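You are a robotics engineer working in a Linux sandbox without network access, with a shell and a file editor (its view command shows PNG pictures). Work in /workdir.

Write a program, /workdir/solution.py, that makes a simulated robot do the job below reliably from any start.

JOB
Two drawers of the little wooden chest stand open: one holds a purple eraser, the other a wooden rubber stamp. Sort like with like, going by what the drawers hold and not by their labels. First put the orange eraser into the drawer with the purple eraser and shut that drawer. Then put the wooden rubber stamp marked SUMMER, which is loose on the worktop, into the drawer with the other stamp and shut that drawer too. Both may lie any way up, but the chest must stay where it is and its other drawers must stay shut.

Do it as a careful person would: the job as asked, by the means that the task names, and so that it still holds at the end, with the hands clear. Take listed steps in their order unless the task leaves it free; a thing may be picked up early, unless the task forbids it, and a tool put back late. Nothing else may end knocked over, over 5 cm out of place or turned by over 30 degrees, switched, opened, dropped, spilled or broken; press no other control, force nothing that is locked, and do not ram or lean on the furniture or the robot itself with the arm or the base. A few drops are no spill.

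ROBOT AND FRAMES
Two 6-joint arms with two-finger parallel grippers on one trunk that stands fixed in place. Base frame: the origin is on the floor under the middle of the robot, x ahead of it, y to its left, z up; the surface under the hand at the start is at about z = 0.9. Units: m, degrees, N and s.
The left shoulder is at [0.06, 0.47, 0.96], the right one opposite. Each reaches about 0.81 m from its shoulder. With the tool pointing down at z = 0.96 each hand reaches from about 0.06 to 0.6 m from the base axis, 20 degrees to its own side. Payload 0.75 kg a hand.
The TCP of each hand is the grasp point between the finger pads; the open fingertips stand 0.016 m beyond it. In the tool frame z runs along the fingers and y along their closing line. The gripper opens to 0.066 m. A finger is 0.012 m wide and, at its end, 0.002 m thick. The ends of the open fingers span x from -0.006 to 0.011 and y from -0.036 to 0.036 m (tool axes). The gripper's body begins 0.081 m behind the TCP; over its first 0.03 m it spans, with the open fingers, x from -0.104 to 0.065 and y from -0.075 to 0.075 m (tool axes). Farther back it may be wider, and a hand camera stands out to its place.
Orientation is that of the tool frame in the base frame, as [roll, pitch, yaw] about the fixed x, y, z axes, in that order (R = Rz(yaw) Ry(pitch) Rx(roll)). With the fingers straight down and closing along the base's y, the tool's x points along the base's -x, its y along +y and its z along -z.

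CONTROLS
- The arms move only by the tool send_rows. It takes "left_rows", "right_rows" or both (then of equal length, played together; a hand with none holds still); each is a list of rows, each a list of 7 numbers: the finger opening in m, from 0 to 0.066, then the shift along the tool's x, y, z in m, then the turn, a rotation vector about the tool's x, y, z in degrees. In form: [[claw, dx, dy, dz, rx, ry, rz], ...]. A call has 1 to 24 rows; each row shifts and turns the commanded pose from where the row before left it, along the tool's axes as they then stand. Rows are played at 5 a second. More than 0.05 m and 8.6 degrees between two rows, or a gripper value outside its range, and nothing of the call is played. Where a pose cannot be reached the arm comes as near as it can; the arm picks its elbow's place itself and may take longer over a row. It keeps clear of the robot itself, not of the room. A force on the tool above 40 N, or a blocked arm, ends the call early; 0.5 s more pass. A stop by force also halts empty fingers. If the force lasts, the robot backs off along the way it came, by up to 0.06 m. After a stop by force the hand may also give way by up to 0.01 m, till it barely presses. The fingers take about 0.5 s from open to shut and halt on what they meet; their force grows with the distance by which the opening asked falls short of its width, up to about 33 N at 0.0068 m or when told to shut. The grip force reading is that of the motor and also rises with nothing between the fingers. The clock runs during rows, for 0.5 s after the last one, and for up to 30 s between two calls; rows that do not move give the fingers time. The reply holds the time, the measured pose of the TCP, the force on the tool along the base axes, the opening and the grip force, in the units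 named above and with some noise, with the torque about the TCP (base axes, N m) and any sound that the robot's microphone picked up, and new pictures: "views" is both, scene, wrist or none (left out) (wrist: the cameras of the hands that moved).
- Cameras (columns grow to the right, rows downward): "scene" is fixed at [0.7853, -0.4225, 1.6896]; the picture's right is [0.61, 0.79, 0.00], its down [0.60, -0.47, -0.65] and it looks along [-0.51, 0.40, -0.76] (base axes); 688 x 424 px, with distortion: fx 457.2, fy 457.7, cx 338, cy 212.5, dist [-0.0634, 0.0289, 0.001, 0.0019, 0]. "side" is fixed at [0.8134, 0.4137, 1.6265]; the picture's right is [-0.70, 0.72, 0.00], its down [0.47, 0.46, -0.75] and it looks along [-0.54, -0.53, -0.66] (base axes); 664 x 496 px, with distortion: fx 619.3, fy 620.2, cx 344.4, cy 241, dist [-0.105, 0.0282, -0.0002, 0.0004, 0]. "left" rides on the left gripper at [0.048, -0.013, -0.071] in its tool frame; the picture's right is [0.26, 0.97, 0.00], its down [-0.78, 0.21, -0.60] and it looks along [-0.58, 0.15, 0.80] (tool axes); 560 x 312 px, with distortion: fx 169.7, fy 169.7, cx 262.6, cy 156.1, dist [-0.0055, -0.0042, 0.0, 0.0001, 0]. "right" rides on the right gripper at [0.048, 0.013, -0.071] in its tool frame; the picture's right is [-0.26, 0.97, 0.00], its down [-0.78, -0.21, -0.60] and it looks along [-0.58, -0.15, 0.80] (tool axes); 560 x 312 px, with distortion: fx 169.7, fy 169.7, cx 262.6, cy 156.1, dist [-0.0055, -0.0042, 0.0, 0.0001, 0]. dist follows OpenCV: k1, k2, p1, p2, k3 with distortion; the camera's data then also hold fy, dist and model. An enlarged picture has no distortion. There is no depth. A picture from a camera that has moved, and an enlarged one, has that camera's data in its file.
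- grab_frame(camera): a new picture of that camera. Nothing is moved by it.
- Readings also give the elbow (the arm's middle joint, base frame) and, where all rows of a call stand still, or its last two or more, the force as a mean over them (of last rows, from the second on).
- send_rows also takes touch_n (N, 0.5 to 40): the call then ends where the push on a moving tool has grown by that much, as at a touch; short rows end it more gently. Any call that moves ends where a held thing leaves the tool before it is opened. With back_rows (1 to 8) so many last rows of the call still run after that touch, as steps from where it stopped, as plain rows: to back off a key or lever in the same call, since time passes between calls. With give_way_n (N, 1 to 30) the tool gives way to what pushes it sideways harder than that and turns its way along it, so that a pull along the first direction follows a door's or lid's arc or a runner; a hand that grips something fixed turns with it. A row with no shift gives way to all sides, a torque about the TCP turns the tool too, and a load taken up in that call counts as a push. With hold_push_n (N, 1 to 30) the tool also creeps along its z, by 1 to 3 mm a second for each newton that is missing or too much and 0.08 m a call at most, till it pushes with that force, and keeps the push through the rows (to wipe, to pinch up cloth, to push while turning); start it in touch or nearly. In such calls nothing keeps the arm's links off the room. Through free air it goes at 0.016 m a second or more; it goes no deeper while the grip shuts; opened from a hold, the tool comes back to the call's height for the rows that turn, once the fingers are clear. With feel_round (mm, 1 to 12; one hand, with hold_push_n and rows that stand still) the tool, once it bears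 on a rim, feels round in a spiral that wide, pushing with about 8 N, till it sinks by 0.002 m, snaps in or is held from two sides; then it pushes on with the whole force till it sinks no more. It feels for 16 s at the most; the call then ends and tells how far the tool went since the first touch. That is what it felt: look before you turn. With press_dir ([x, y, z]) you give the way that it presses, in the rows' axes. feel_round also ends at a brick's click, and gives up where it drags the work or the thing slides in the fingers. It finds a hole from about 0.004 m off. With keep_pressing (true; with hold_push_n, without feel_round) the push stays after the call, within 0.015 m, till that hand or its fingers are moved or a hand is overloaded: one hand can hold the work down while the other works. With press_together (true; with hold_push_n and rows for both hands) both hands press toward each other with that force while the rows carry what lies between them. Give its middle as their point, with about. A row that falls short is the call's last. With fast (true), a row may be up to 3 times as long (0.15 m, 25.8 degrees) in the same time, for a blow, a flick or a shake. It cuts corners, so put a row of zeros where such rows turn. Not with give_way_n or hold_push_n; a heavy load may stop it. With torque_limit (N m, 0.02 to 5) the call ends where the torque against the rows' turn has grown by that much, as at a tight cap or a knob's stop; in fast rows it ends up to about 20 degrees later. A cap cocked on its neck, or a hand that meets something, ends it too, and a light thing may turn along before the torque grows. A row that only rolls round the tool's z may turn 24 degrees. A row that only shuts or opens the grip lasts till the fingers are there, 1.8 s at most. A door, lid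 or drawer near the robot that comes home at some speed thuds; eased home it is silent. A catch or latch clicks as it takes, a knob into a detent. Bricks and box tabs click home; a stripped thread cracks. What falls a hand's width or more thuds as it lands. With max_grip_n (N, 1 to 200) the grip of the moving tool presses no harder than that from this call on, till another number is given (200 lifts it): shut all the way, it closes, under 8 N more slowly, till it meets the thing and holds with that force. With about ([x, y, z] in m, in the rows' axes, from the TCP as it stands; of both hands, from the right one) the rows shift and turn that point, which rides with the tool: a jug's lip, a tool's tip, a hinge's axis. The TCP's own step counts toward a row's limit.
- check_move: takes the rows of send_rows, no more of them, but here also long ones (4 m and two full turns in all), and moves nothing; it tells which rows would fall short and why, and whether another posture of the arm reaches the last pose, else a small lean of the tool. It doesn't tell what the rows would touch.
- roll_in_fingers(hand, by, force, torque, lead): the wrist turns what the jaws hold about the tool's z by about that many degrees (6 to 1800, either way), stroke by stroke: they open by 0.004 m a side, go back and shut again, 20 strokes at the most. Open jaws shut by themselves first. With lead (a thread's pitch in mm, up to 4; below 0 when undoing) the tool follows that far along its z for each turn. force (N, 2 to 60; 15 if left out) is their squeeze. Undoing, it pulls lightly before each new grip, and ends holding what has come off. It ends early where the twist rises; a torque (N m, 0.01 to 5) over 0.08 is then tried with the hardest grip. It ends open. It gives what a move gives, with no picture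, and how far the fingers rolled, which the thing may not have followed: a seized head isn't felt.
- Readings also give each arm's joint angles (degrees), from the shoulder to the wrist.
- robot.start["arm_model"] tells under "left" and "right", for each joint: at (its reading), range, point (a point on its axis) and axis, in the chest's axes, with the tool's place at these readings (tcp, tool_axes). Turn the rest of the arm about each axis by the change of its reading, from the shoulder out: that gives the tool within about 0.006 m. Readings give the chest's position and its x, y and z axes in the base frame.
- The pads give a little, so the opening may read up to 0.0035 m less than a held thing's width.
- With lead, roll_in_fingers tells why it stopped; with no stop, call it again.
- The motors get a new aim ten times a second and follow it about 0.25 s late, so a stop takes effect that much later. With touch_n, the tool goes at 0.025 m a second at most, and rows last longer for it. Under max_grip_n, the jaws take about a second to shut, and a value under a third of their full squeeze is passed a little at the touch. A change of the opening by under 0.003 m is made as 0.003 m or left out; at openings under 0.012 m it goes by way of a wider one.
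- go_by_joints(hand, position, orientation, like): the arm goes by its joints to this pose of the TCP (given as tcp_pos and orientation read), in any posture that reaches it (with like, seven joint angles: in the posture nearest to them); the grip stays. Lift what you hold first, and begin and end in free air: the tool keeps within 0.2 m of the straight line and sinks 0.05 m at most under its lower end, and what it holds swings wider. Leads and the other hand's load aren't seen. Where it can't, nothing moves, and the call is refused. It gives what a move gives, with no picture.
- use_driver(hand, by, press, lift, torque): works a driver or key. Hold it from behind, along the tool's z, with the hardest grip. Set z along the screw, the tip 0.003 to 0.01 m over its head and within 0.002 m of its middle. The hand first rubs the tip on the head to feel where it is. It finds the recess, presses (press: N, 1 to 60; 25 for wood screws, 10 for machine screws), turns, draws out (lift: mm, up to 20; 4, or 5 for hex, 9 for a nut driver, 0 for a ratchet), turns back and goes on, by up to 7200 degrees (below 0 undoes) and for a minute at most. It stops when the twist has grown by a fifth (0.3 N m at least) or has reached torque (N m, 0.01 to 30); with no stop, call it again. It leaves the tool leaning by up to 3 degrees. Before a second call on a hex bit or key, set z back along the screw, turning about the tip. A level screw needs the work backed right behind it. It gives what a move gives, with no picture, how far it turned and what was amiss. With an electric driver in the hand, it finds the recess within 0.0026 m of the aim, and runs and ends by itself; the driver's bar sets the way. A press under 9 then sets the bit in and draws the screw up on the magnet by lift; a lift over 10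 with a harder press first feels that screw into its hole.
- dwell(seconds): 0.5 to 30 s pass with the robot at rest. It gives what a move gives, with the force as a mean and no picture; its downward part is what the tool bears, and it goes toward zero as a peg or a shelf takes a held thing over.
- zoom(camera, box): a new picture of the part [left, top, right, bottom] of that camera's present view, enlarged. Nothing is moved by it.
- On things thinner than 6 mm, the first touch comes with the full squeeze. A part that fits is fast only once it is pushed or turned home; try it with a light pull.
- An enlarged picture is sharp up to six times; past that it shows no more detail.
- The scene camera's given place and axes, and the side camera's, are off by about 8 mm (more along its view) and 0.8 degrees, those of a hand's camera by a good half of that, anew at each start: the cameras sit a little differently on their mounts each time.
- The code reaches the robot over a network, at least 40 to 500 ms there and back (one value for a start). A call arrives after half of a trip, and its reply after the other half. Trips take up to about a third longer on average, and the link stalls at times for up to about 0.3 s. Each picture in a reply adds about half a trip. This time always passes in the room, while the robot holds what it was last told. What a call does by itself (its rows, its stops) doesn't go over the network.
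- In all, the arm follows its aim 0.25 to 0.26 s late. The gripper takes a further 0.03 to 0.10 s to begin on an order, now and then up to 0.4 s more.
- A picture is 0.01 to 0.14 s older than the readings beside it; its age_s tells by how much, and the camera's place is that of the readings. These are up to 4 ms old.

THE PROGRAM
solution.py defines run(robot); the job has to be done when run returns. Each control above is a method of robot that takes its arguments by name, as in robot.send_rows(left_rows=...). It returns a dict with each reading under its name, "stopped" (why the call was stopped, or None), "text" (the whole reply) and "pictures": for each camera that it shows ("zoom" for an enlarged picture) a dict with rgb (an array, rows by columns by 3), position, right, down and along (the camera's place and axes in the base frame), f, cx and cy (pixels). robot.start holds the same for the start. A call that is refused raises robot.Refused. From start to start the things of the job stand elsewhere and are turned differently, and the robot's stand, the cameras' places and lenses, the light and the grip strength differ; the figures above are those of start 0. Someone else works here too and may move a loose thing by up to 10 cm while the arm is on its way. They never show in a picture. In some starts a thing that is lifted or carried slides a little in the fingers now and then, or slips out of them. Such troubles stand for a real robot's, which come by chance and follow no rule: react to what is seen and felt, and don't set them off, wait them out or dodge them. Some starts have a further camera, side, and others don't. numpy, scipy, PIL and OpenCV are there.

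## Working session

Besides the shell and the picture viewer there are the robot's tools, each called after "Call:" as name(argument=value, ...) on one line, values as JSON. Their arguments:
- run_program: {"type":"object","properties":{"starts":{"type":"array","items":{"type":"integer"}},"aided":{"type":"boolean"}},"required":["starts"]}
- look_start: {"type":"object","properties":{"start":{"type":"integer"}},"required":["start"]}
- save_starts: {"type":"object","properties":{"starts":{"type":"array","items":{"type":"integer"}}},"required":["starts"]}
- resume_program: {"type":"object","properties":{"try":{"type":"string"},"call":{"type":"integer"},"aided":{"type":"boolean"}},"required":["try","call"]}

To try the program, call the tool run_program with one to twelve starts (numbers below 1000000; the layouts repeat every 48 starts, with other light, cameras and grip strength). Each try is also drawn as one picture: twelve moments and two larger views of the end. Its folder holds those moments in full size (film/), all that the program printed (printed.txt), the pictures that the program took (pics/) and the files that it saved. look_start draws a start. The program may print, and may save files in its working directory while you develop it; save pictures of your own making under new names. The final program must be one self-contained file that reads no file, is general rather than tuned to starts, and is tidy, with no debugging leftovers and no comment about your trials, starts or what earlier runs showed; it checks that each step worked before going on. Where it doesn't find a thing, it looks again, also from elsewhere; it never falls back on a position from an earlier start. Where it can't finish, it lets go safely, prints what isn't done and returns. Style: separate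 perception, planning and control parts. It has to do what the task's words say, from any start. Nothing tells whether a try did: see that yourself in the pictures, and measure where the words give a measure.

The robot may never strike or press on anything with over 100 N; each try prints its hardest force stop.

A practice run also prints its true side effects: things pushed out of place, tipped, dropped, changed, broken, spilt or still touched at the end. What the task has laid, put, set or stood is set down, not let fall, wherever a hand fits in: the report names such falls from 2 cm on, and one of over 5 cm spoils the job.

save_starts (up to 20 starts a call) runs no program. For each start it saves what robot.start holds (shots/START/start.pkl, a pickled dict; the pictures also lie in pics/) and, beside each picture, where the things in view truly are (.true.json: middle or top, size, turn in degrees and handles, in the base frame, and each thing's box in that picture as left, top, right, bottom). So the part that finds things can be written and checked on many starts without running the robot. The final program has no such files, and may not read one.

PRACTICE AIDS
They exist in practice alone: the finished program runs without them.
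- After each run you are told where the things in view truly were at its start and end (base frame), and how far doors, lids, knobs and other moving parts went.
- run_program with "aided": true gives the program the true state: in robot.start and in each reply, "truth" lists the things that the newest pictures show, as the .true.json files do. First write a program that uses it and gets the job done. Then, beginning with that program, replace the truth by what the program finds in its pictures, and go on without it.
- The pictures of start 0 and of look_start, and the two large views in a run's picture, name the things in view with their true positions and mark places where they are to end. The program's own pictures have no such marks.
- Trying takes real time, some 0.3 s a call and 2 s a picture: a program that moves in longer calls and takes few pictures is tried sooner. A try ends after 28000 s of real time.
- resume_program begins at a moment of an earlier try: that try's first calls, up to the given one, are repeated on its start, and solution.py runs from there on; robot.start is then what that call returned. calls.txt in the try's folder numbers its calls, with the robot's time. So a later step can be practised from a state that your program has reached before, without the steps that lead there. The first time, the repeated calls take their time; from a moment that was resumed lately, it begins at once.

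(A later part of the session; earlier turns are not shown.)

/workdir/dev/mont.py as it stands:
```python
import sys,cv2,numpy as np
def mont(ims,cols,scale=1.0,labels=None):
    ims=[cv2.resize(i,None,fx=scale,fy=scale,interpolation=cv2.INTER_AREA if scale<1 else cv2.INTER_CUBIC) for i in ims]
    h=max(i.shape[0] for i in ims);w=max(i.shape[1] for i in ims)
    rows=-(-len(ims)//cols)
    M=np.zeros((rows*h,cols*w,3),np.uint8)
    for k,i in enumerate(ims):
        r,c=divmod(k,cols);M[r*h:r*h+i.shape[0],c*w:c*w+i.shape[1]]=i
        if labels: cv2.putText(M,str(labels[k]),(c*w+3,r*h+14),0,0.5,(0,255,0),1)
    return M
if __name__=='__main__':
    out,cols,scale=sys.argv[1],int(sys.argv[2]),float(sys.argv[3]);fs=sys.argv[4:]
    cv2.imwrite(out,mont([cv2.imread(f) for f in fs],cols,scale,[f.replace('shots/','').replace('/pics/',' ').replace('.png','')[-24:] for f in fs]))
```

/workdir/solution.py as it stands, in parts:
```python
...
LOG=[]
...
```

View /tmp/m.png

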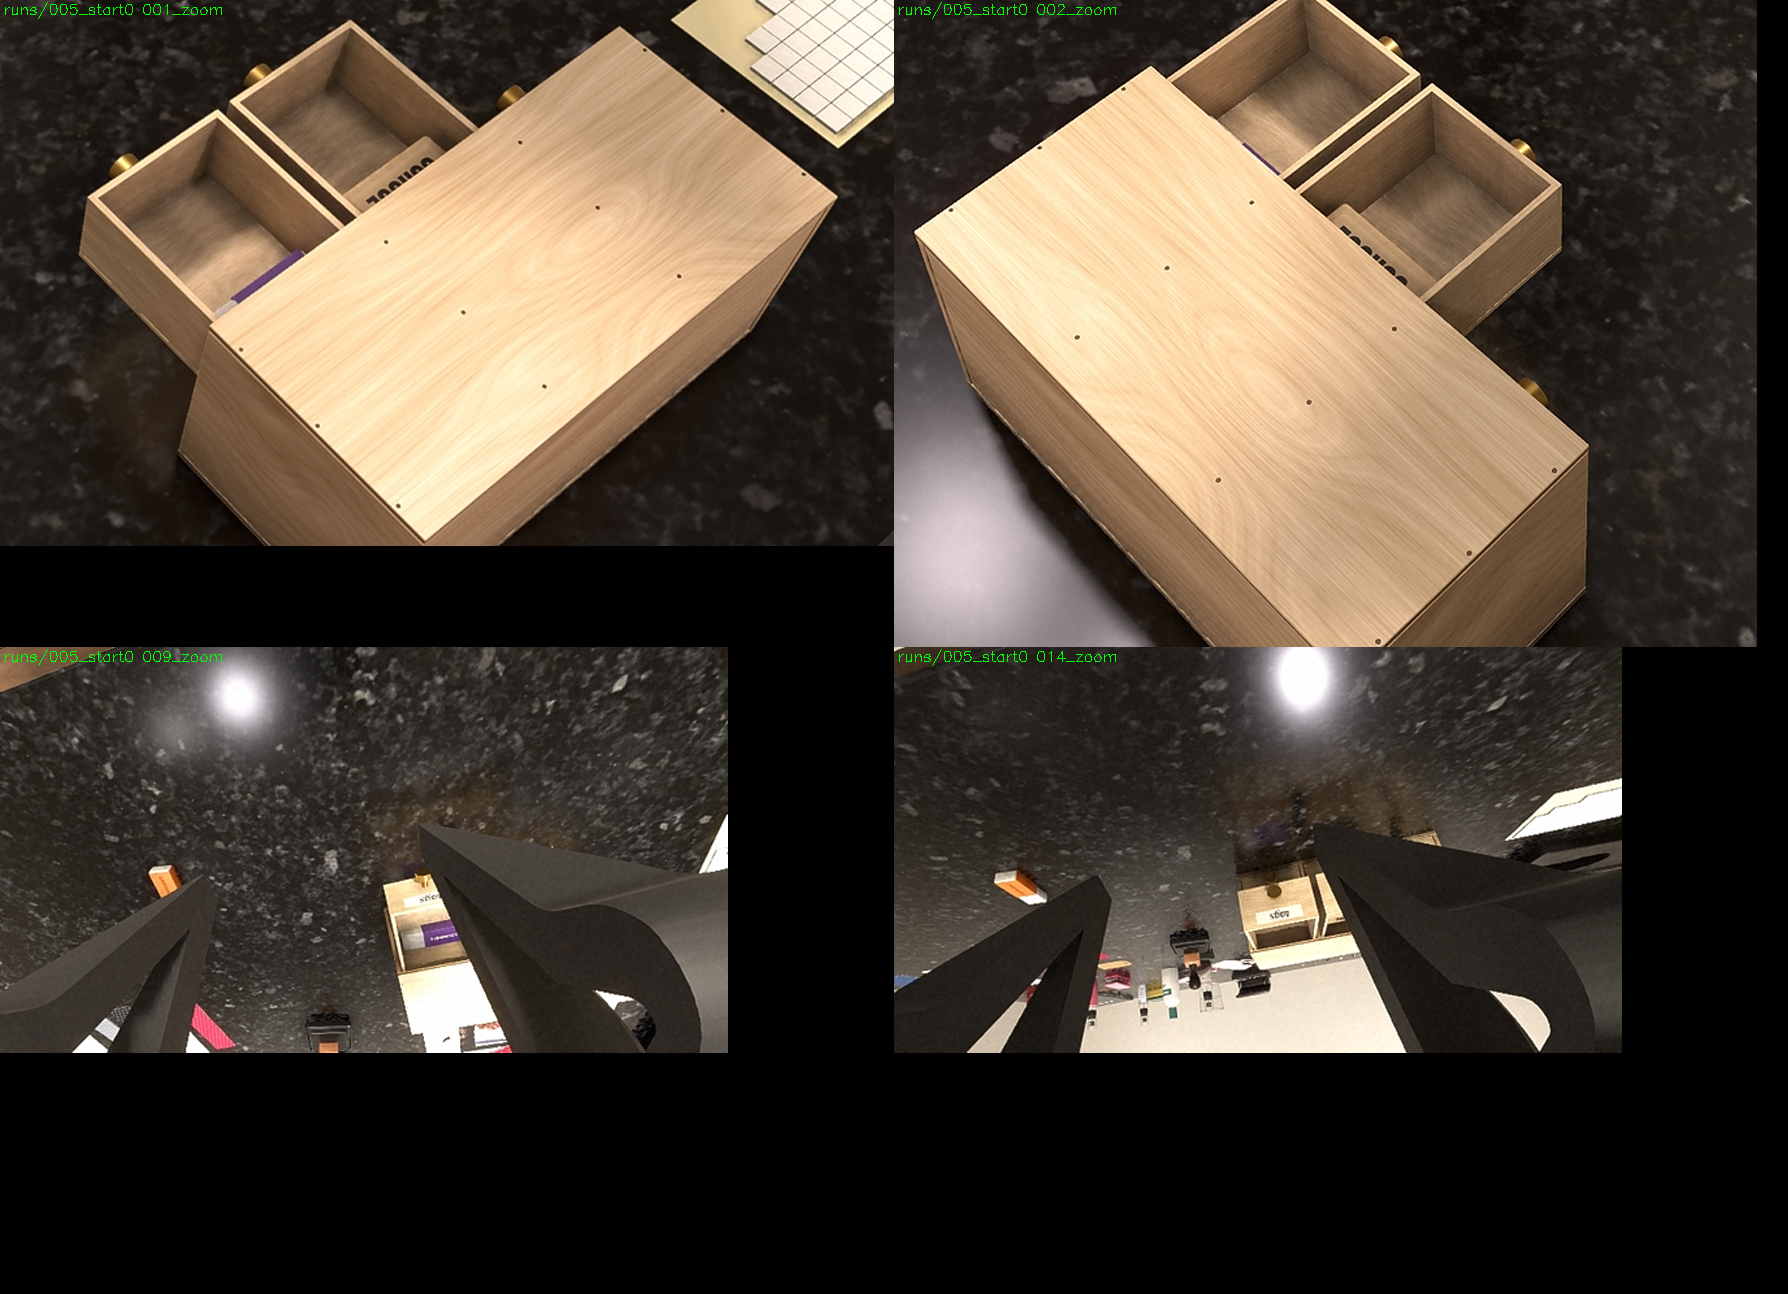

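```bash
cd /workdir
cat > dev/base.py <<'E'
import numpy as np, pickle, time
from scipy.spatial.transform import Rotation as Rot
def RR(o): return Rot.from_euler('xyz',o,degrees=True).as_matrix()
def rotv(v): return Rot.from_rotvec(v).as_matrix()
def logm(R): return Rot.from_matrix(R).as_rotvec()
def Rz(d): return rotv([0,0,np.radians(d)])
def Ry(d): return rotv([0,np.radians(d),0])
def Rx(d): return rotv([np.radians(d),0,0])
D=RR([180,0,180])
def unit(v): v=np.asarray(v,float); return v/np.linalg.norm(v)
class Kin:
    def __init__(s,start,h):
        m=start['arm_model'][h];I=[0,1,3,4,5,6]
        o=np.array(start['chest position'])
        s.q0=np.radians(np.array(m['at'])[I]);s.pt=np.array(m['point'])[I]+o;s.ax=np.array([unit(a) for a in np.array(m['axis'])[I]])
        s.rng=np.array(m['range'])[I];s.p0=np.array(m['tcp'])+o;s.R0=Rot.from_matrix(np.array(m['tool_axes']).T).as_matrix()
    def fk(s,q):
        R=np.eye(3);t=np.zeros(3);A=[];P=[]
        for a,p,d in zip(s.ax,s.pt,q-s.q0):
            A.append(R@a);P.append(R@p+t);Q=rotv(a*d);t=t+R@(p-Q@p);R=R@Q
        p=R@s.p0+t
        J=np.array([np.r_[np.cross(a,p-c),a] for a,c in zip(A,P)]).T
        return p,R@s.R0,J
    def ik(s,p,R,q):
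        q=q.copy()
        for i in range(60):
            a,B,J=s.fk(q);e=np.r_[p-a,logm(R@B.T)]
            if np.abs(e).max()<1e-6:break
            d=np.linalg.solve(J.T@J+1e-6*np.eye(6),J.T@e);q+=d*min(1,.3/np.abs(d).max())
        return q
def qof(r,h): return np.radians(np.array(r[h+'_joint angles'])[[0,1,3,4,5,6]])
class Ex:
    def __init__(s,robot):
        s.robot=robot;s.st=st=robot.start;s.LOG=[('start',st)];s.last=st
        s.cmd={h:(np.array(st[h+'_tcp_pos']),RR(st[h+'_orientation'])) for h in('left','right')}
        s.kin={h:Kin(st,h) for h in('left','right')}
    def log(s,tag,r,**kw):
        s.LOG.append((tag,dict(r,**kw)));return r
    def go(s,h,p,R,g=0.066,step=0.03,rest=2,say=True,**kw):
        p0,R0=s.cmd[h];p=np.array(p,float);rv=logm(R0.T@R)
        n=int(max(1,np.ceil(np.linalg.norm(p-p0)/step),np.ceil(np.degrees(np.linalg.norm(rv))/7)))
        rows=[];Rk=R0
        for k in range(n):
            rows.append([g,*(Rk.T@(p-p0)/n),*np.degrees(rv/n)]);Rk=Rk@rotv(rv/n)
        rows+=[[g,0,0,0,0,0,0]]*rest
        for i in range(0,len(rows),24):
            r=s.robot.send_rows(**{h+'_rows':[list(map(float,x)) for x in rows[i:i+24]]},**kw)
        s.cmd[h]=(p,R);s.last=r
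        e=np.degrees(logm(RR(r[h+'_orientation'])@R.T));q=qof(r,h)
        qc=s.kin[h].ik(p,R,q);qm=s.kin[h].ik(np.array(r[h+'_tcp_pos']),RR(r[h+'_orientation']),q)
        if say or r['stopped'] or 'reach' in r['text']: print(h[0],np.round(p,4),'e',np.round(1000*(np.array(r[h+'_tcp_pos'])-p),1),'dq',np.round(np.degrees(qm-qc),2),'F',r[h+'_force'],'el',r[h+'_joint angles'][3],r['stopped'] or '','SHORT' if 'reach' in r['text'] else '')
        return s.log('go',r,hand=h,cmd=(p,R),g=g)
    def zoom_at(s,cam,P,half,c=None):
        c=c or s.st['pictures'][cam];d=np.array(P)-c['position'];z=d@c['along']
        u=c['cx']+c['f']*(d@c['right'])/z;v=c['cy']+c['f']*(d@c['down'])/z;w=c['f']*half/z
        H,W=c['rgb'].shape[:2];w=min(w,W/2);hh=w*H/W
        u=np.clip(u,w,W-w);v=np.clip(v,hh,H-hh)
        return s.zoom(cam,[int(u-w),int(v-hh),int(u+w),int(v+hh)])
    def zoom(s,cam,box):
        return s.log('zoom',s.robot.zoom(camera=cam,box=box),cam=cam,reading={k:v for k,v in s.last.items() if k not in('pictures','truth','text')})
    def save(s): pickle.dump(s.LOG,open('log.pkl','wb'))
E
cat dev/base.py - > solution.py <<'E'
def run(robot):
    x=Ex(robot);go=x.go
    go('right',[.3,-.4,1.15],D)
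    # finger profile seen from the side camera, over the chest top
    C=x.st['pictures']['side']['position']
    P=C+(np.array([.62,.03,1.004])-C)*0.72
    v=unit(P-C);z=unit(np.cross([0,0,1],v));z*=np.sign(z[0])
    R=np.c_[v,np.cross(z,v),z]
    go('left',[.45,.25,1.18],Rz(-30)@Ry(-50)@D)
    for a in (0,45,90,-45,-90):
        go('left',P,R@Rz(a),g=.03)
        x.zoom_at('side',P-z*.03,.07);x.zoom_at('side',P-z*.08,.17)
    go('left',[.40,.30,1.15],Rz(-20)@Ry(-70)@D)
    for g in (.066,.045,.028,.022,.0):
        go('left',[.40,.30,1.15],Rz(-20)@Ry(-110)@D,g=g,rest=4,views='wrist');x.zoom('left',[150,70,400,210])
    # friction
    R=Rz(-45)@Ry(-35)@D;P=np.array([.49,.05,1.07])
    go('left',P,R)
    for ax in range(3):
        for k in (2,4,6,8,10,8,6,4,2,0):
            go('left',P+np.eye(3)[ax]*k/1000,R)
    x.save()
E
```

```text
(no output)
```

Call:
run_program(starts=[0])

```text
start 0: the program ran to its end; ended at 74 s after 59 calls; force stops 0; side effects: none; picture: runs/006_start0/film.png
truly, at the start (base frame, m): eraser middle [0.448, -0.297, 0.906], turned -9.0 degrees; inside of the tags drawer top [0.521, -0.029, 0.958], turned -90.0 degrees; tags drawer middle [0.518, -0.029, 0.97], slid to 0.075 (shut 0.0, open 0.075); summer stamp middle [0.321, 0.223, 0.913], turned 38.0 degrees; inside of the gems drawer top [0.521, 0.05, 0.958], turned -90.0 degrees; gems drawer middle [0.518, 0.05, 0.97], slid to 0.075 (shut 0.0, open 0.075); school stamp middle [0.54, 0.05, 0.971], turned -90.0 degrees; eraser middle [0.54, -0.028, 0.964], turned -90.0 degrees; buttons drawer middle [0.593, 0.129, 0.97], slid to 0.0 (shut 0.0, open 0.075); trim chest middle [0.6, 0.05, 0.952], turned -90.0 degrees; studs drawer middle [0.593,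 0.129, 0.92], slid to 0.0 (shut 0.0, open 0.075); foam square middle [0.558, 0.306, 0.901], turned -90.0 degrees
truly, at the end (base frame, m): eraser middle [0.448, -0.297, 0.906], turned -9.0 degrees; inside of the tags drawer top [0.521, -0.029, 0.958], turned -90.0 degrees; tags drawer middle [0.518, -0.029, 0.97], slid to 0.075 (shut 0.0, open 0.075); summer stamp middle [0.321, 0.223, 0.913], turned 38.0 degrees; inside of the gems drawer top [0.521, 0.05, 0.958], turned -90.0 degrees; gems drawer middle [0.518, 0.05, 0.97], slid to 0.075 (shut 0.0, open 0.075); buttons drawer middle [0.593, 0.129, 0.97], slid to 0.0 (shut 0.0, open 0.075); school stamp middle [0.54, 0.05, 0.971], turned -90.0 degrees; trim chest middle [0.6, 0.05, 0.952], turned -90.0 degrees; foam square middle [0.57, 0.294, 0.901], turned -90.0 degrees; foam square middle [0.558, 0.306, 0.901], turned -90.0 degrees; foam square middle [0.582, 0.294, 0.901], turned -90.0 degrees; foam square middle [0.57, 0.306, 0.901], turned -90.0 degrees; foam square middle [0.595, 0.294, 0.901], turned -90.0 degrees; foam square middle [0.582, 0.306, 0.901], turned -90.0 degrees; foam square middle [0.558, 0.319, 0.901], turned -90.0 degrees
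truly, parts that move: tags drawer slides from 0 (shut) to 75 (open) mm: 75 at the start, 75 to 75 on the way, 75 at the end; gems drawer slides from 0 (shut) to 75 (open) mm: 75 at the start, 75 to 75 on the way, 75 at the end; buttons drawer slides from 0 (shut) to 75 (open) mm: 0 at the start, 0 to 0 on the way, 0 at the end; studs drawer slides from 0 (shut) to 75 (open) mm: 0 at the start, 0 to 0 on the way, 0 at the end; top right drawer unit drawer slides from 0 (shut) to 475 (open) mm: 0 at the start, 0 to 0 on the way, 0 at the end
.94 -29.17  46.49  84.55  60.83 -30.92] F [6.1, -0.3, -0.4] el 103.4  
l [0.49  0.052 1.07 ] e [ 32.9 146.5  94. ] dq [-13.74 -28.88  46.23  73.77  60.65 -19.99] F [10.3, -2.9, -0.3] el 103.7  
l [0.49  0.054 1.07 ] e [ 33.  144.6  92.7] dq [-13.58 -28.46  45.73  70.51  60.43 -16.67] F [8.9, -3.8, 0.3] el 103.9  
l [0.49  0.056 1.07 ] e [ 32.9 142.7  92.4] dq [-13.41 -28.13  45.24  78.07  60.23 -24.15] F [7.7, -3.5, 0.3] el 104.0  
l [0.49  0.058 1.07 ] e [ 32.4 140.9  91. ] dq [-13.25 -27.82  44.91  86.3   59.98 -32.53] F [8.8, -4.1, -0.8] el 104.1  
l [0.49 0.06 1.07] e [ 32.3 139.   90.8] dq [-13.05 -27.5   44.37  72.66  59.85 -18.8 ] F [7.4, -4.5, -1.8] el 104.2  SHORT
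l [0.49  0.058 1.07 ] e [ 32.2 141.   90.7] dq [-13.26 -27.85  44.99  90.77  59.96 -36.9 ] F [1.0, -0.5, -0.2] el 104.2  
l [0.49  0.056 1.07 ] e [ 32.3 143.   91.1] dq [-13.38 -28.2   45.48  79.41  60.31 -25.6 ] F [-4.0, 1.3, 0.0] el 104.1  
l [0.49  0.054 1.07 ] e [ 32.6 144.6  93.3] dq [-13.57 -28.55  45.78  78.02  60.42 -24.28] F [-8.2, 2.0, 0.2] el 103.9  
l [0.49  0.052 1.07 ] e [ 33.2 146.5  96.2] dq [-13.8  -28.91  46.    77.16  60.53 -23.47] F [-9.9, 2.5, -0.6] el 103.5  
l [0.49 0.05 1.07] e [ 33.3 148.1  97.8] dq [-13.97 -29.27  46.41  79.01  60.68 -25.59] F [-8.0, 1.8, -0.7] el 103.3  
l [0.49  0.05  1.072] e [ 33.9 149.2  95.7] dq [-14.22 -29.33  46.84  73.34  60.74 -19.8 ] F [-5.6, -0.7, -1.1] el 103.3  
l [0.49  0.05  1.074] e [ 34.6 150.7  93.5] dq [-14.52 -29.41  47.34  73.45  60.83 -19.99] F [0.2, -3.3, -1.6] el 103.2  
l [0.49  0.05  1.076] e [ 34.4 150.7  91.1] dq [-14.54 -29.5   47.87  71.32  61.16 -17.79] F [4.3, -4.5, -2.2] el 103.3  
l [0.49  0.05  1.078] e [ 35.3 152.3  88.4] dq [-14.85 -29.55  48.33  66.85  61.23 -13.51] F [7.3, -5.8, -2.7] el 103.3  
l [0.49 0.05 1.08] e [ 35.6 153.5  85.6] dq [-15.07 -29.65  48.86  62.87  61.32  -9.53] F [8.3, -6.2, -2.6] el 103.3  
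l [0.49  0.05  1.078] e [ 35.5 153.9  87.3] dq [-15.1  -29.62  48.39  60.51  60.86  -7.08] F [4.7, -3.1, -1.4] el 103.3  
l [0.49  0.05  1.076] e [ 35.4 153.7  89.5] dq [-15.01 -29.55  47.81  54.94  60.49  -1.58] F [1.9, -1.3, -0.5] el 103.3  
l [0.49  0.05  1.074] e [ 35.  152.8  92. ] dq [-14.94 -29.48  47.27  57.01  60.    -3.66] F [-4.0, 2.6, -0.9] el 103.3  
l [0.49  0.05  1.072] e [ 34.4 151.9  95.2] dq [-14.74 -29.48  46.79  58.42  59.88  -5.08] F [-7.0, 3.8, 0.0] el 103.2  
l [0.49 0.05 1.07] e [ 34.1 150.4  98. ] dq [-14.48 -29.36  46.24  60.94  59.81  -7.5 ] F [-8.4, 5.3, 1.0] el 103.2
```

```bash
cd /workdir && head -16 runs/006_start0/printed.txt | cut -c1-170; python3 -c "
import pickle
L=pickle.load(open('runs/006_start0/log.pkl','rb'))
for t,r in L[:22]:
    for l in r['text'].split('\n'):
        if 'reach' in l: print(l)
"; ls runs/006_start0/pics | grep png | tr '\n' ' '; python3 dev/mont.py /tmp/m.png 4 0.7 $(ls runs/006_start0/pics/*zoom.png | head -10)
```

```text
r [ 0.3  -0.4   1.15] e [ 2.9 -0.4 -3. ] dq [-0.94  0.83 -0.13  0.88  0.1  -0.58] F [11.0, 4.7, 10.6] el 91.4  
l [0.45 0.25 1.18] e [ 0.9  0.  -8.4] dq [-0.43  0.43  0.68  1.12 -0.09 -0.72] F [11.6, -8.7, 8.7] el 94.2  
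l [0.6742 0.1374 1.1783] e [-1.6  2.  -1.6] dq [-0.19 -0.55  0.91 -4.03  0.32  4.62] F [-15.4, 2.0, 3.2] el 64.2  
l [0.6742 0.1374 1.1783] e [ 0.   1.5 -0.9] dq [-0.16 -0.16  0.26 -0.32  0.26  0.91] F [-10.2, 1.7, 1.6] el 63.5  
l [0.6742 0.1374 1.1783] e [-0.1  1.  -0.5] dq [-0.18 -0.13  0.25 -5.41  0.22  5.89] F [-7.0, 1.1, 2.7] el 63.5  
l [0.6742 0.1374 1.1783] e [ 0.8  1.9 -1.5] dq [-0.18 -0.03  0.02  5.68  0.4  -5.09] F [-8.5, 1.9, 2.6] el 63.2  
l [0.6742 0.1374 1.1783] e [ 0.7  1.  -1.1] dq [-0.13  0.05 -0.08  2.82  0.34 -2.13] F [0.5, 0.7, 2.4] el 63.2  
l [0.4  0.3  1.15] e [118.  -65.5   0.2] dq [ -6.94  25.22 -18.17 106.7   15.38 -55.91] F [10.3, -5.8, -2.2] el 108.5  SHORT
l [0.4  0.3  1.15] e [116.8 -65.8   7.4] dq [ -1.62  13.74 -35.89  44.8  -46.46   7.53] F [11.4, -2.3, 1.7] el 110.7  SHORT
l [0.4  0.3  1.15] e [116.3 -66.2   7.2] dq [ -1.49  13.72 -35.78  44.54 -46.23   7.83] F [7.8, -2.4, 3.4] el 110.8  
l [0.4  0.3  1.15] e [116.  -66.4   7.1] dq [ -1.44  13.69 -35.74  44.62 -46.2    7.86] F [6.5, -4.4, 1.1] el 110.9  
l [0.4  0.3  1.15] e [115.8 -66.6   7.1] dq [ -1.43  13.67 -35.7   44.29 -46.23   7.97] F [7.3, -2.8, 2.2] el 111.0  
l [0.4  0.3  1.15] e [115.6 -66.6   7.1] dq [ -1.45  13.63 -35.64  43.88 -46.28   8.17] F [3.9, -4.6, 1.4] el 111.0  
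l [0.49 0.05 1.07] e [ 27.2 149.2  98.4] dq [-13.46 -30.36  47.61  52.21  61.47   1.26] F [-12.8, 2.7, -0.4] el 104.6  SHORT
l [0.492 0.05  1.07 ] e [ 27.3 150.6  98.8] dq [-13.66 -30.55  47.91  65.53  61.35 -11.74] F [-11.9, 2.5, -0.1] el 104.2  
l [0.494 0.05  1.07 ] e [ 26.6 151.6  97.7] dq [-13.73 -30.78  48.47  69.37  61.4  -15.66] F [-12.0, 3.1, -0.8] el 104.1  
left hand out of reach, approached as far as the arm can: row 11 (row 11: joint 6 at its end (1 is at the shoulder); short by 0.009 m and 4.0 degrees)
left hand out of reach, approached as far as the arm can: row 2 (row 2: joint 6 at its end (1 is at the shoulder); short by 0.002 m and 3.0 degrees)
000_left.png 000_right.png 000_scene.png 000_side.png 005_zoom.png 006_zoom.png 009_zoom.png 010_zoom.png 012_zoom.png 013_zoom.png 016_zoom.png 017_zoom.png 019_zoom.png 020_zoom.png 023_left.png 024_zoom.png 025_left.png 026_zoom.png 027_left.png 029_zoom.png 030_left.png 031_zoom.png 032_left.png 033_zoom.png 
```

View /tmp/m.png

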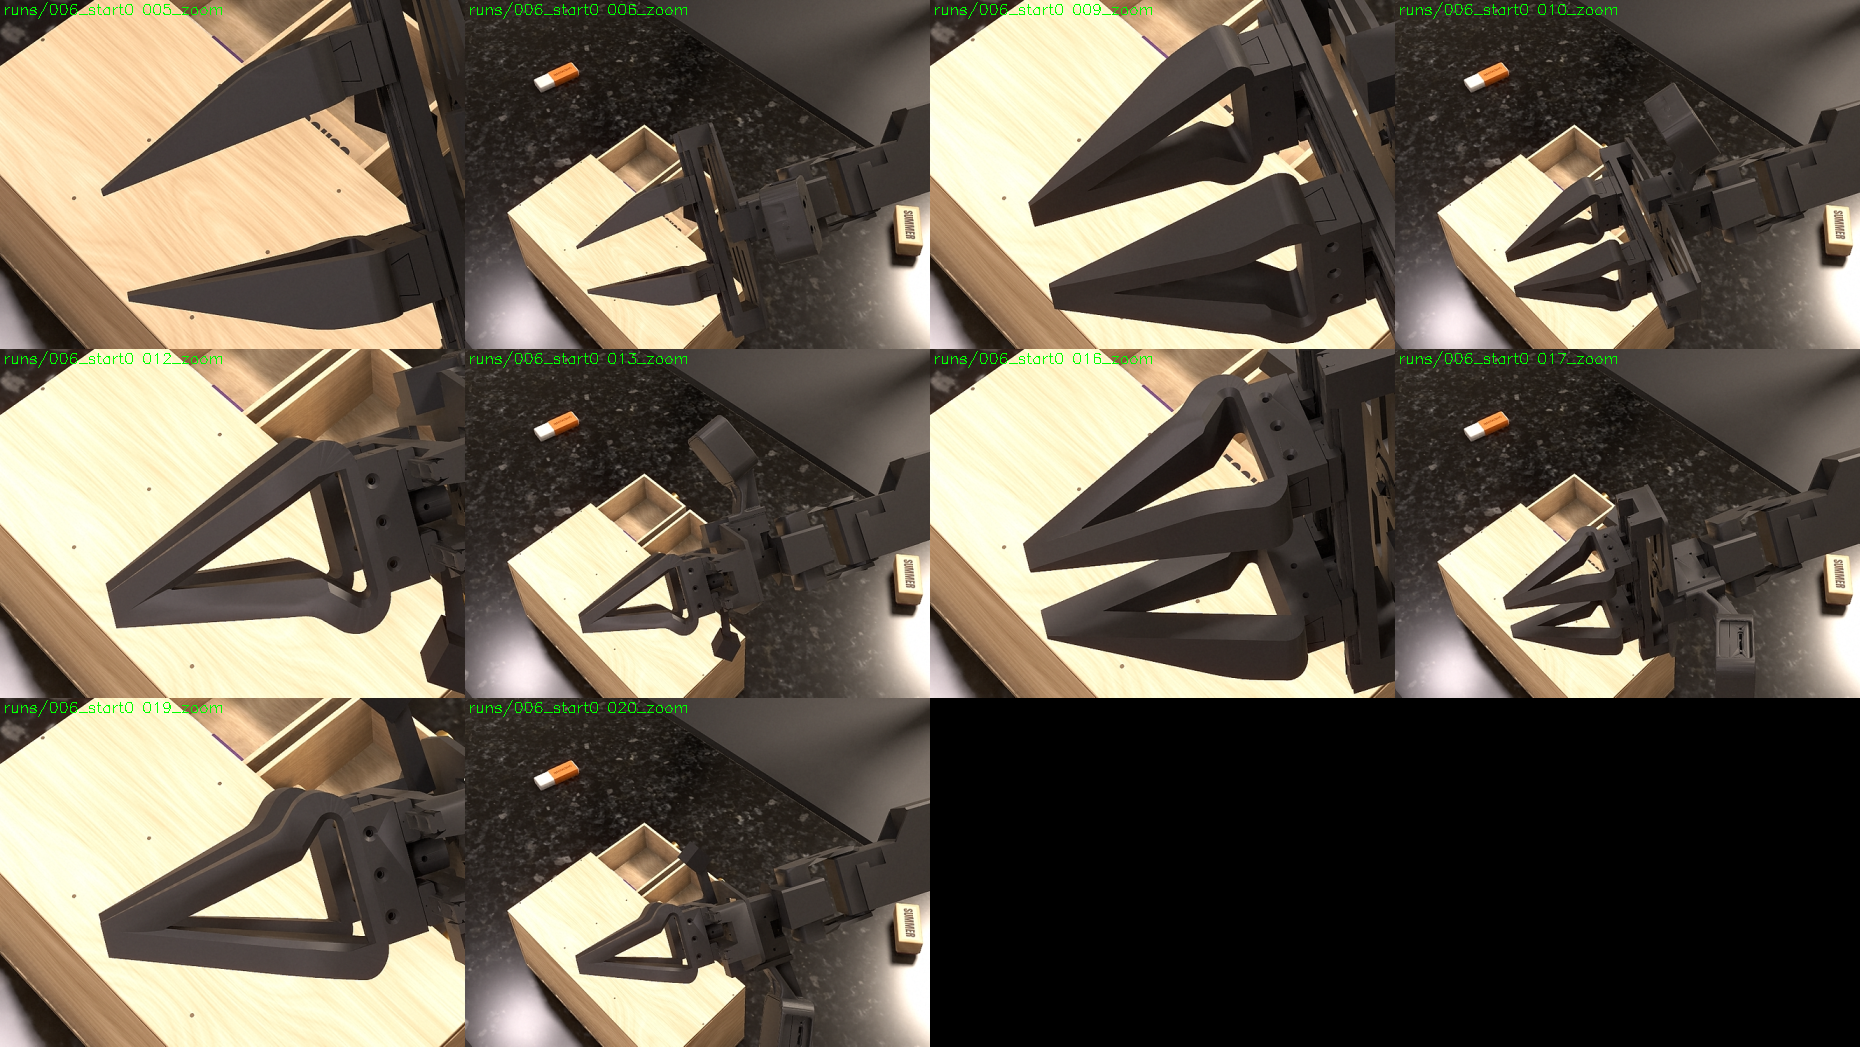

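```bash
cd /workdir && cat > dev/rect.py <<'E'
import sys;sys.path.insert(0,'dev')
from base import *;import cv2
from mont import mont
def proj(c,P):
    d=P-c['position'];z=d@c['along'];return np.stack([c['cx']+c['f']*(d@c['right'])/z,c['cy']+c['f']*(d@c['down'])/z],-1)
def rect(c,o,a,b,ra,rb,sc,step=10):
    A,B=np.meshgrid(np.arange(ra[0]*sc,ra[1]*sc)/sc,np.arange(rb[0]*sc,rb[1]*sc)/sc)
    uv=proj(c,o+A[...,None]*a/1000+B[...,None]*b/1000).astype(np.float32)
    im=cv2.remap(np.ascontiguousarray(c['rgb'][...,::-1]),uv[...,0],uv[...,1],cv2.INTER_LINEAR)
    im=(255*(im/255.)**.6).astype(np.uint8);g=im.copy()
    for k in range(-(-ra[0]//step)*step,ra[1],step):
        cv2.line(g,(int((k-ra[0])*sc),0),(int((k-ra[0])*sc),9999),(255,0,0) if k else (0,0,255));cv2.putText(im,str(k),(int((k-ra[0])*sc)-8,10),0,.33,(0,160,0))
    for k in range(-(-rb[0]//step)*step,rb[1],step):
        cv2.line(g,(0,int((k-rb[0])*sc)),(9999,int((k-rb[0])*sc)),(255,0,0) if k else (0,0,255));cv2.putText(im,str(k),(0,int((k-rb[0])*sc)),0,.33,(0,160,0))
    return cv2.addWeighted(im,.75,g,.25,0)
if __name__=='__main__':
    L=pickle.load(open('runs/006_start0/log.pkl','rb'));Z=[r for t,r in L if t=='zoom']
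    ims=[]
    for i,ax,off,big in((0,1,0,0),(4,0,-15,0),(1,1,0,1),(5,0,0,1)):
        r=Z[i];c=r['pictures']['zoom'];p=np.array(r['reading']['left_tcp_pos']);R=RR(r['reading']['left_orientation'])
        print(np.round(R.T@(c['position']-p),3),r['reading']['left_grip_width'])
        o=p+R[:,1-ax]*off/1000*(-1 if (R.T@(c['position']-p))[1-ax]>0 else 1)
        ims.append(rect(c,o,R[:,2],R[:,ax],(-230,30),(-125,90),3,20) if big else rect(c,o,R[:,2],R[:,ax],(-85,30),(-45,45),7))
    cv2.imwrite('/tmp/m.png',mont(ims,2))
E
python3 dev/rect.py
```

```text
[-0.545 -0.007 -0.002] 0.0299
[-0.006  0.545 -0.001] 0.0299
[-0.545 -0.007 -0.002] 0.0299
[-0.006  0.545 -0.001] 0.0299
```

View /tmp/m.png

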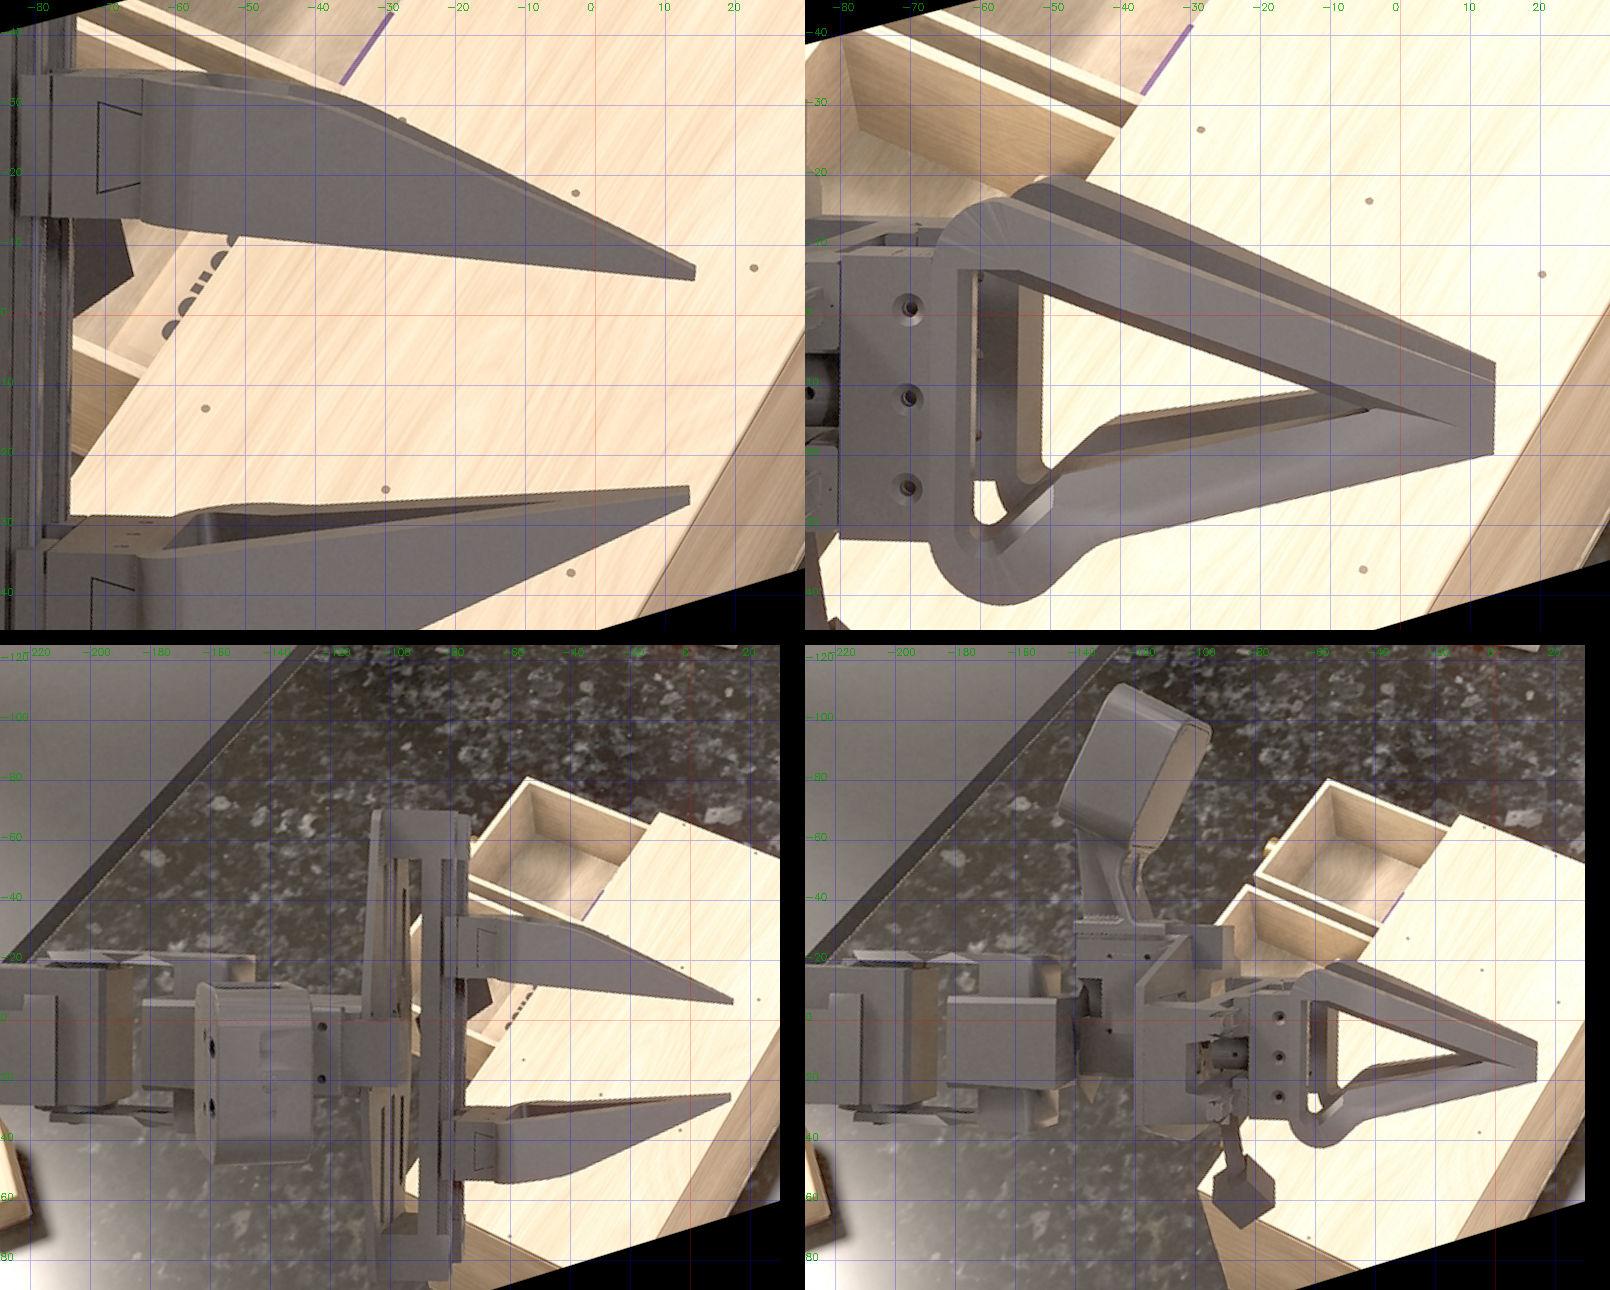

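```bash
cd /workdir
cat > dev/dims.py <<'E'
import sys;sys.path.insert(0,'dev')
from rect import *
from scipy.optimize import least_squares
from scipy.ndimage import map_coordinates as mc
L=pickle.load(open('runs/005_start0/log.pkl','rb'));Z=[r['pictures']['zoom'] for t,r in L if t in('zoomscene','zoomside')][:2]
O=np.array([.545,.05,.9])
pts=[[((0,-.12,.104),(211,324)),((0,.12,.104),(619,27)),((.11,.12,.104),(837,196)),((.11,-.12,.104),(425,541)),((0,-.12,0),(179,453))],
     [((0,-.12,.104),(1151-894,66)),((0,.12,.104),(1589-894,446)),((.11,-.12,.104),(915-894,231)),((0,.12,0),(1585-894,588)),((.11,-.12,0),(971-894,383))]]
def cam(c,x):
    Q=rotv(x[:3]);return dict(c,position=c['position']+x[3:],right=Q@c['right'],down=Q@c['down'],along=Q@c['along'])
X=[]
for c,p in zip(Z,pts):
    P=np.array([a for a,b in p])+O;U=np.array([b for a,b in p])/1.3
    X.append(least_squares(lambda x:np.r_[(proj(cam(c,x),P)-U).ravel(),x[:3]/.014,x[3:]/.008],np.zeros(6)).x)
names='w t front rim bot pitch tf'.split();d0=np.array([.037,.003,-.075,.098,.054,.079,.003])
def edges(d,k):
    w,t,f,rim,bot,pitch,tf=d;E=[]
    c=[(0,-.12,.104),(0,.12,.104),(.11,.12,.104),(.11,-.12,.104)]
    E+=[(c[i],c[(i+1)%4],0) for i in range(4)]
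    E+=[[(c[0],(0,-.12,0),0),((0,-.12,0),(.05,-.12,0),0),(c[2],(.11,.12,0),0)],[(c[1],(0,.12,0),0),(c[3],(.11,-.12,0),0)]][k]
    for y in(-pitch,0):
        E+=[((f,y-w,rim),(f,y+w,rim),1),((f+tf,y-w+t,rim),(f+tf,y+w-t,rim),-1)]
        for s in(-1,1):E+=[((f,y+s*w,rim),(-.012,y+s*w,rim),-s),((f+tf,y+s*(w-t),rim),(-.012,y+s*(w-t),rim),s)]
    y=[-pitch-w,w][k];E+=[((f,y,rim),(f,y,bot),0),((f,y,bot),(-.03,y,bot),0)]
    t=np.linspace(.1,.9,25)[:,None]
    return np.concatenate([O+np.array(a)+(np.array(b)-a)*t for a,b,s in E]),np.concatenate([np.tile(np.array(b)-a,(25,1)) for a,b,s in E])
x=np.r_[X[0],X[1],d0]
for Lr in(3,3,2,2,1.5,1.5):
    M=[]
    for k,c in enumerate(Z):
        cc=cam(c,x[6*k:6*k+6]);P,T=edges(x[12:],k);u=proj(cc,P);t=proj(cc,P+T*.01)-u;t/=np.linalg.norm(t,axis=1)[:,None];n=np.c_[-t[:,1],t[:,0]]
        s=np.arange(-Lr,Lr+.01,.1);g=c['rgb'].astype(float).mean(2);g=cv2.GaussianBlur(g,(0,0),.7)
        S=lambda o:sum(mc(g,(u[:,None]+n[:,None]*(s+o)[None,:,None]+t[:,None]*a-.5).transpose(2,0,1)[::-1],order=1) for a in(-2,0,2))
        G=np.abs(S(.7)-S(-.7));j=G.argmax(1);M.append((u+n*s[j][:,None],n,G.max(1)>20))
    def res(x):
        return np.concatenate([(((proj(cam(c,x[6*k:6*k+6]),edges(x[12:],k)[0])-M[k][0])*M[k][1]).sum(1))*M[k][2]/.3 for k,c in enumerate(Z)]+[x[[0,1,2,6,7,8]]/.014,x[[3,4,5,9,10,11]]/.008])
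    x=least_squares(res,x,loss='cauchy',x_scale=.001).x;print(dict(zip(names,np.round(x[12:]*1000,2).tolist())),np.median(np.abs(res(x)))*.3)
print(np.round(np.degrees(x[[0,1,2,6,7,8]]),2),np.round(x[[3,4,5,9,10,11]]*1000,1))
ims=[]
for k,c in enumerate(Z):
    cc=cam(c,x[6*k:6*k+6]);im=cv2.resize(c['rgb'][...,::-1].copy(),None,fx=2,fy=2)
    for u in proj(cc,edges(x[12:],k)[0]):cv2.circle(im,(int(u[0]*2),int(u[1]*2)),1,(255,0,0),-1)
    ims.append(im[:720,50:850] if k==0 else im[:720,330:1130])
cv2.imwrite('/tmp/m.png',mont(ims,2))
E
python3 dev/dims.py
```

```text
{'w': 36.0, 't': 2.95, 'front': -75.16, 'rim': 97.9, 'bot': 55.09, 'pitch': 78.66, 'tf': 2.98} 0.08301933973448179
{'w': 36.0, 't': 3.02, 'front': -75.2, 'rim': 97.85, 'bot': 55.09, 'pitch': 78.66, 'tf': 2.98} 0.08016880305153432
{'w': 36.0, 't': 3.02, 'front': -75.19, 'rim': 97.87, 'bot': 55.12, 'pitch': 78.66, 'tf': 2.99} 0.09658973564816004
{'w': 36.0, 't': 3.02, 'front': -75.19, 'rim': 97.86, 'bot': 55.1, 'pitch': 78.66, 'tf': 2.99} 0.09747454115928524
{'w': 36.0, 't': 3.02, 'front': -75.15, 'rim': 97.92, 'bot': 55.21, 'pitch': 78.65, 'tf': 2.99} 0.0926826483905764
{'w': 35.99, 't': 3.01, 'front': -75.15, 'rim': 97.91, 'bot': 55.2, 'pitch': 78.65, 'tf': 2.99} 0.09505660370481941
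[-0.08 -0.69  0.13  0.46 -0.33 -0.56] [ 1.8  0.7 -0.3 -1.6 -6.8  3.4]
```

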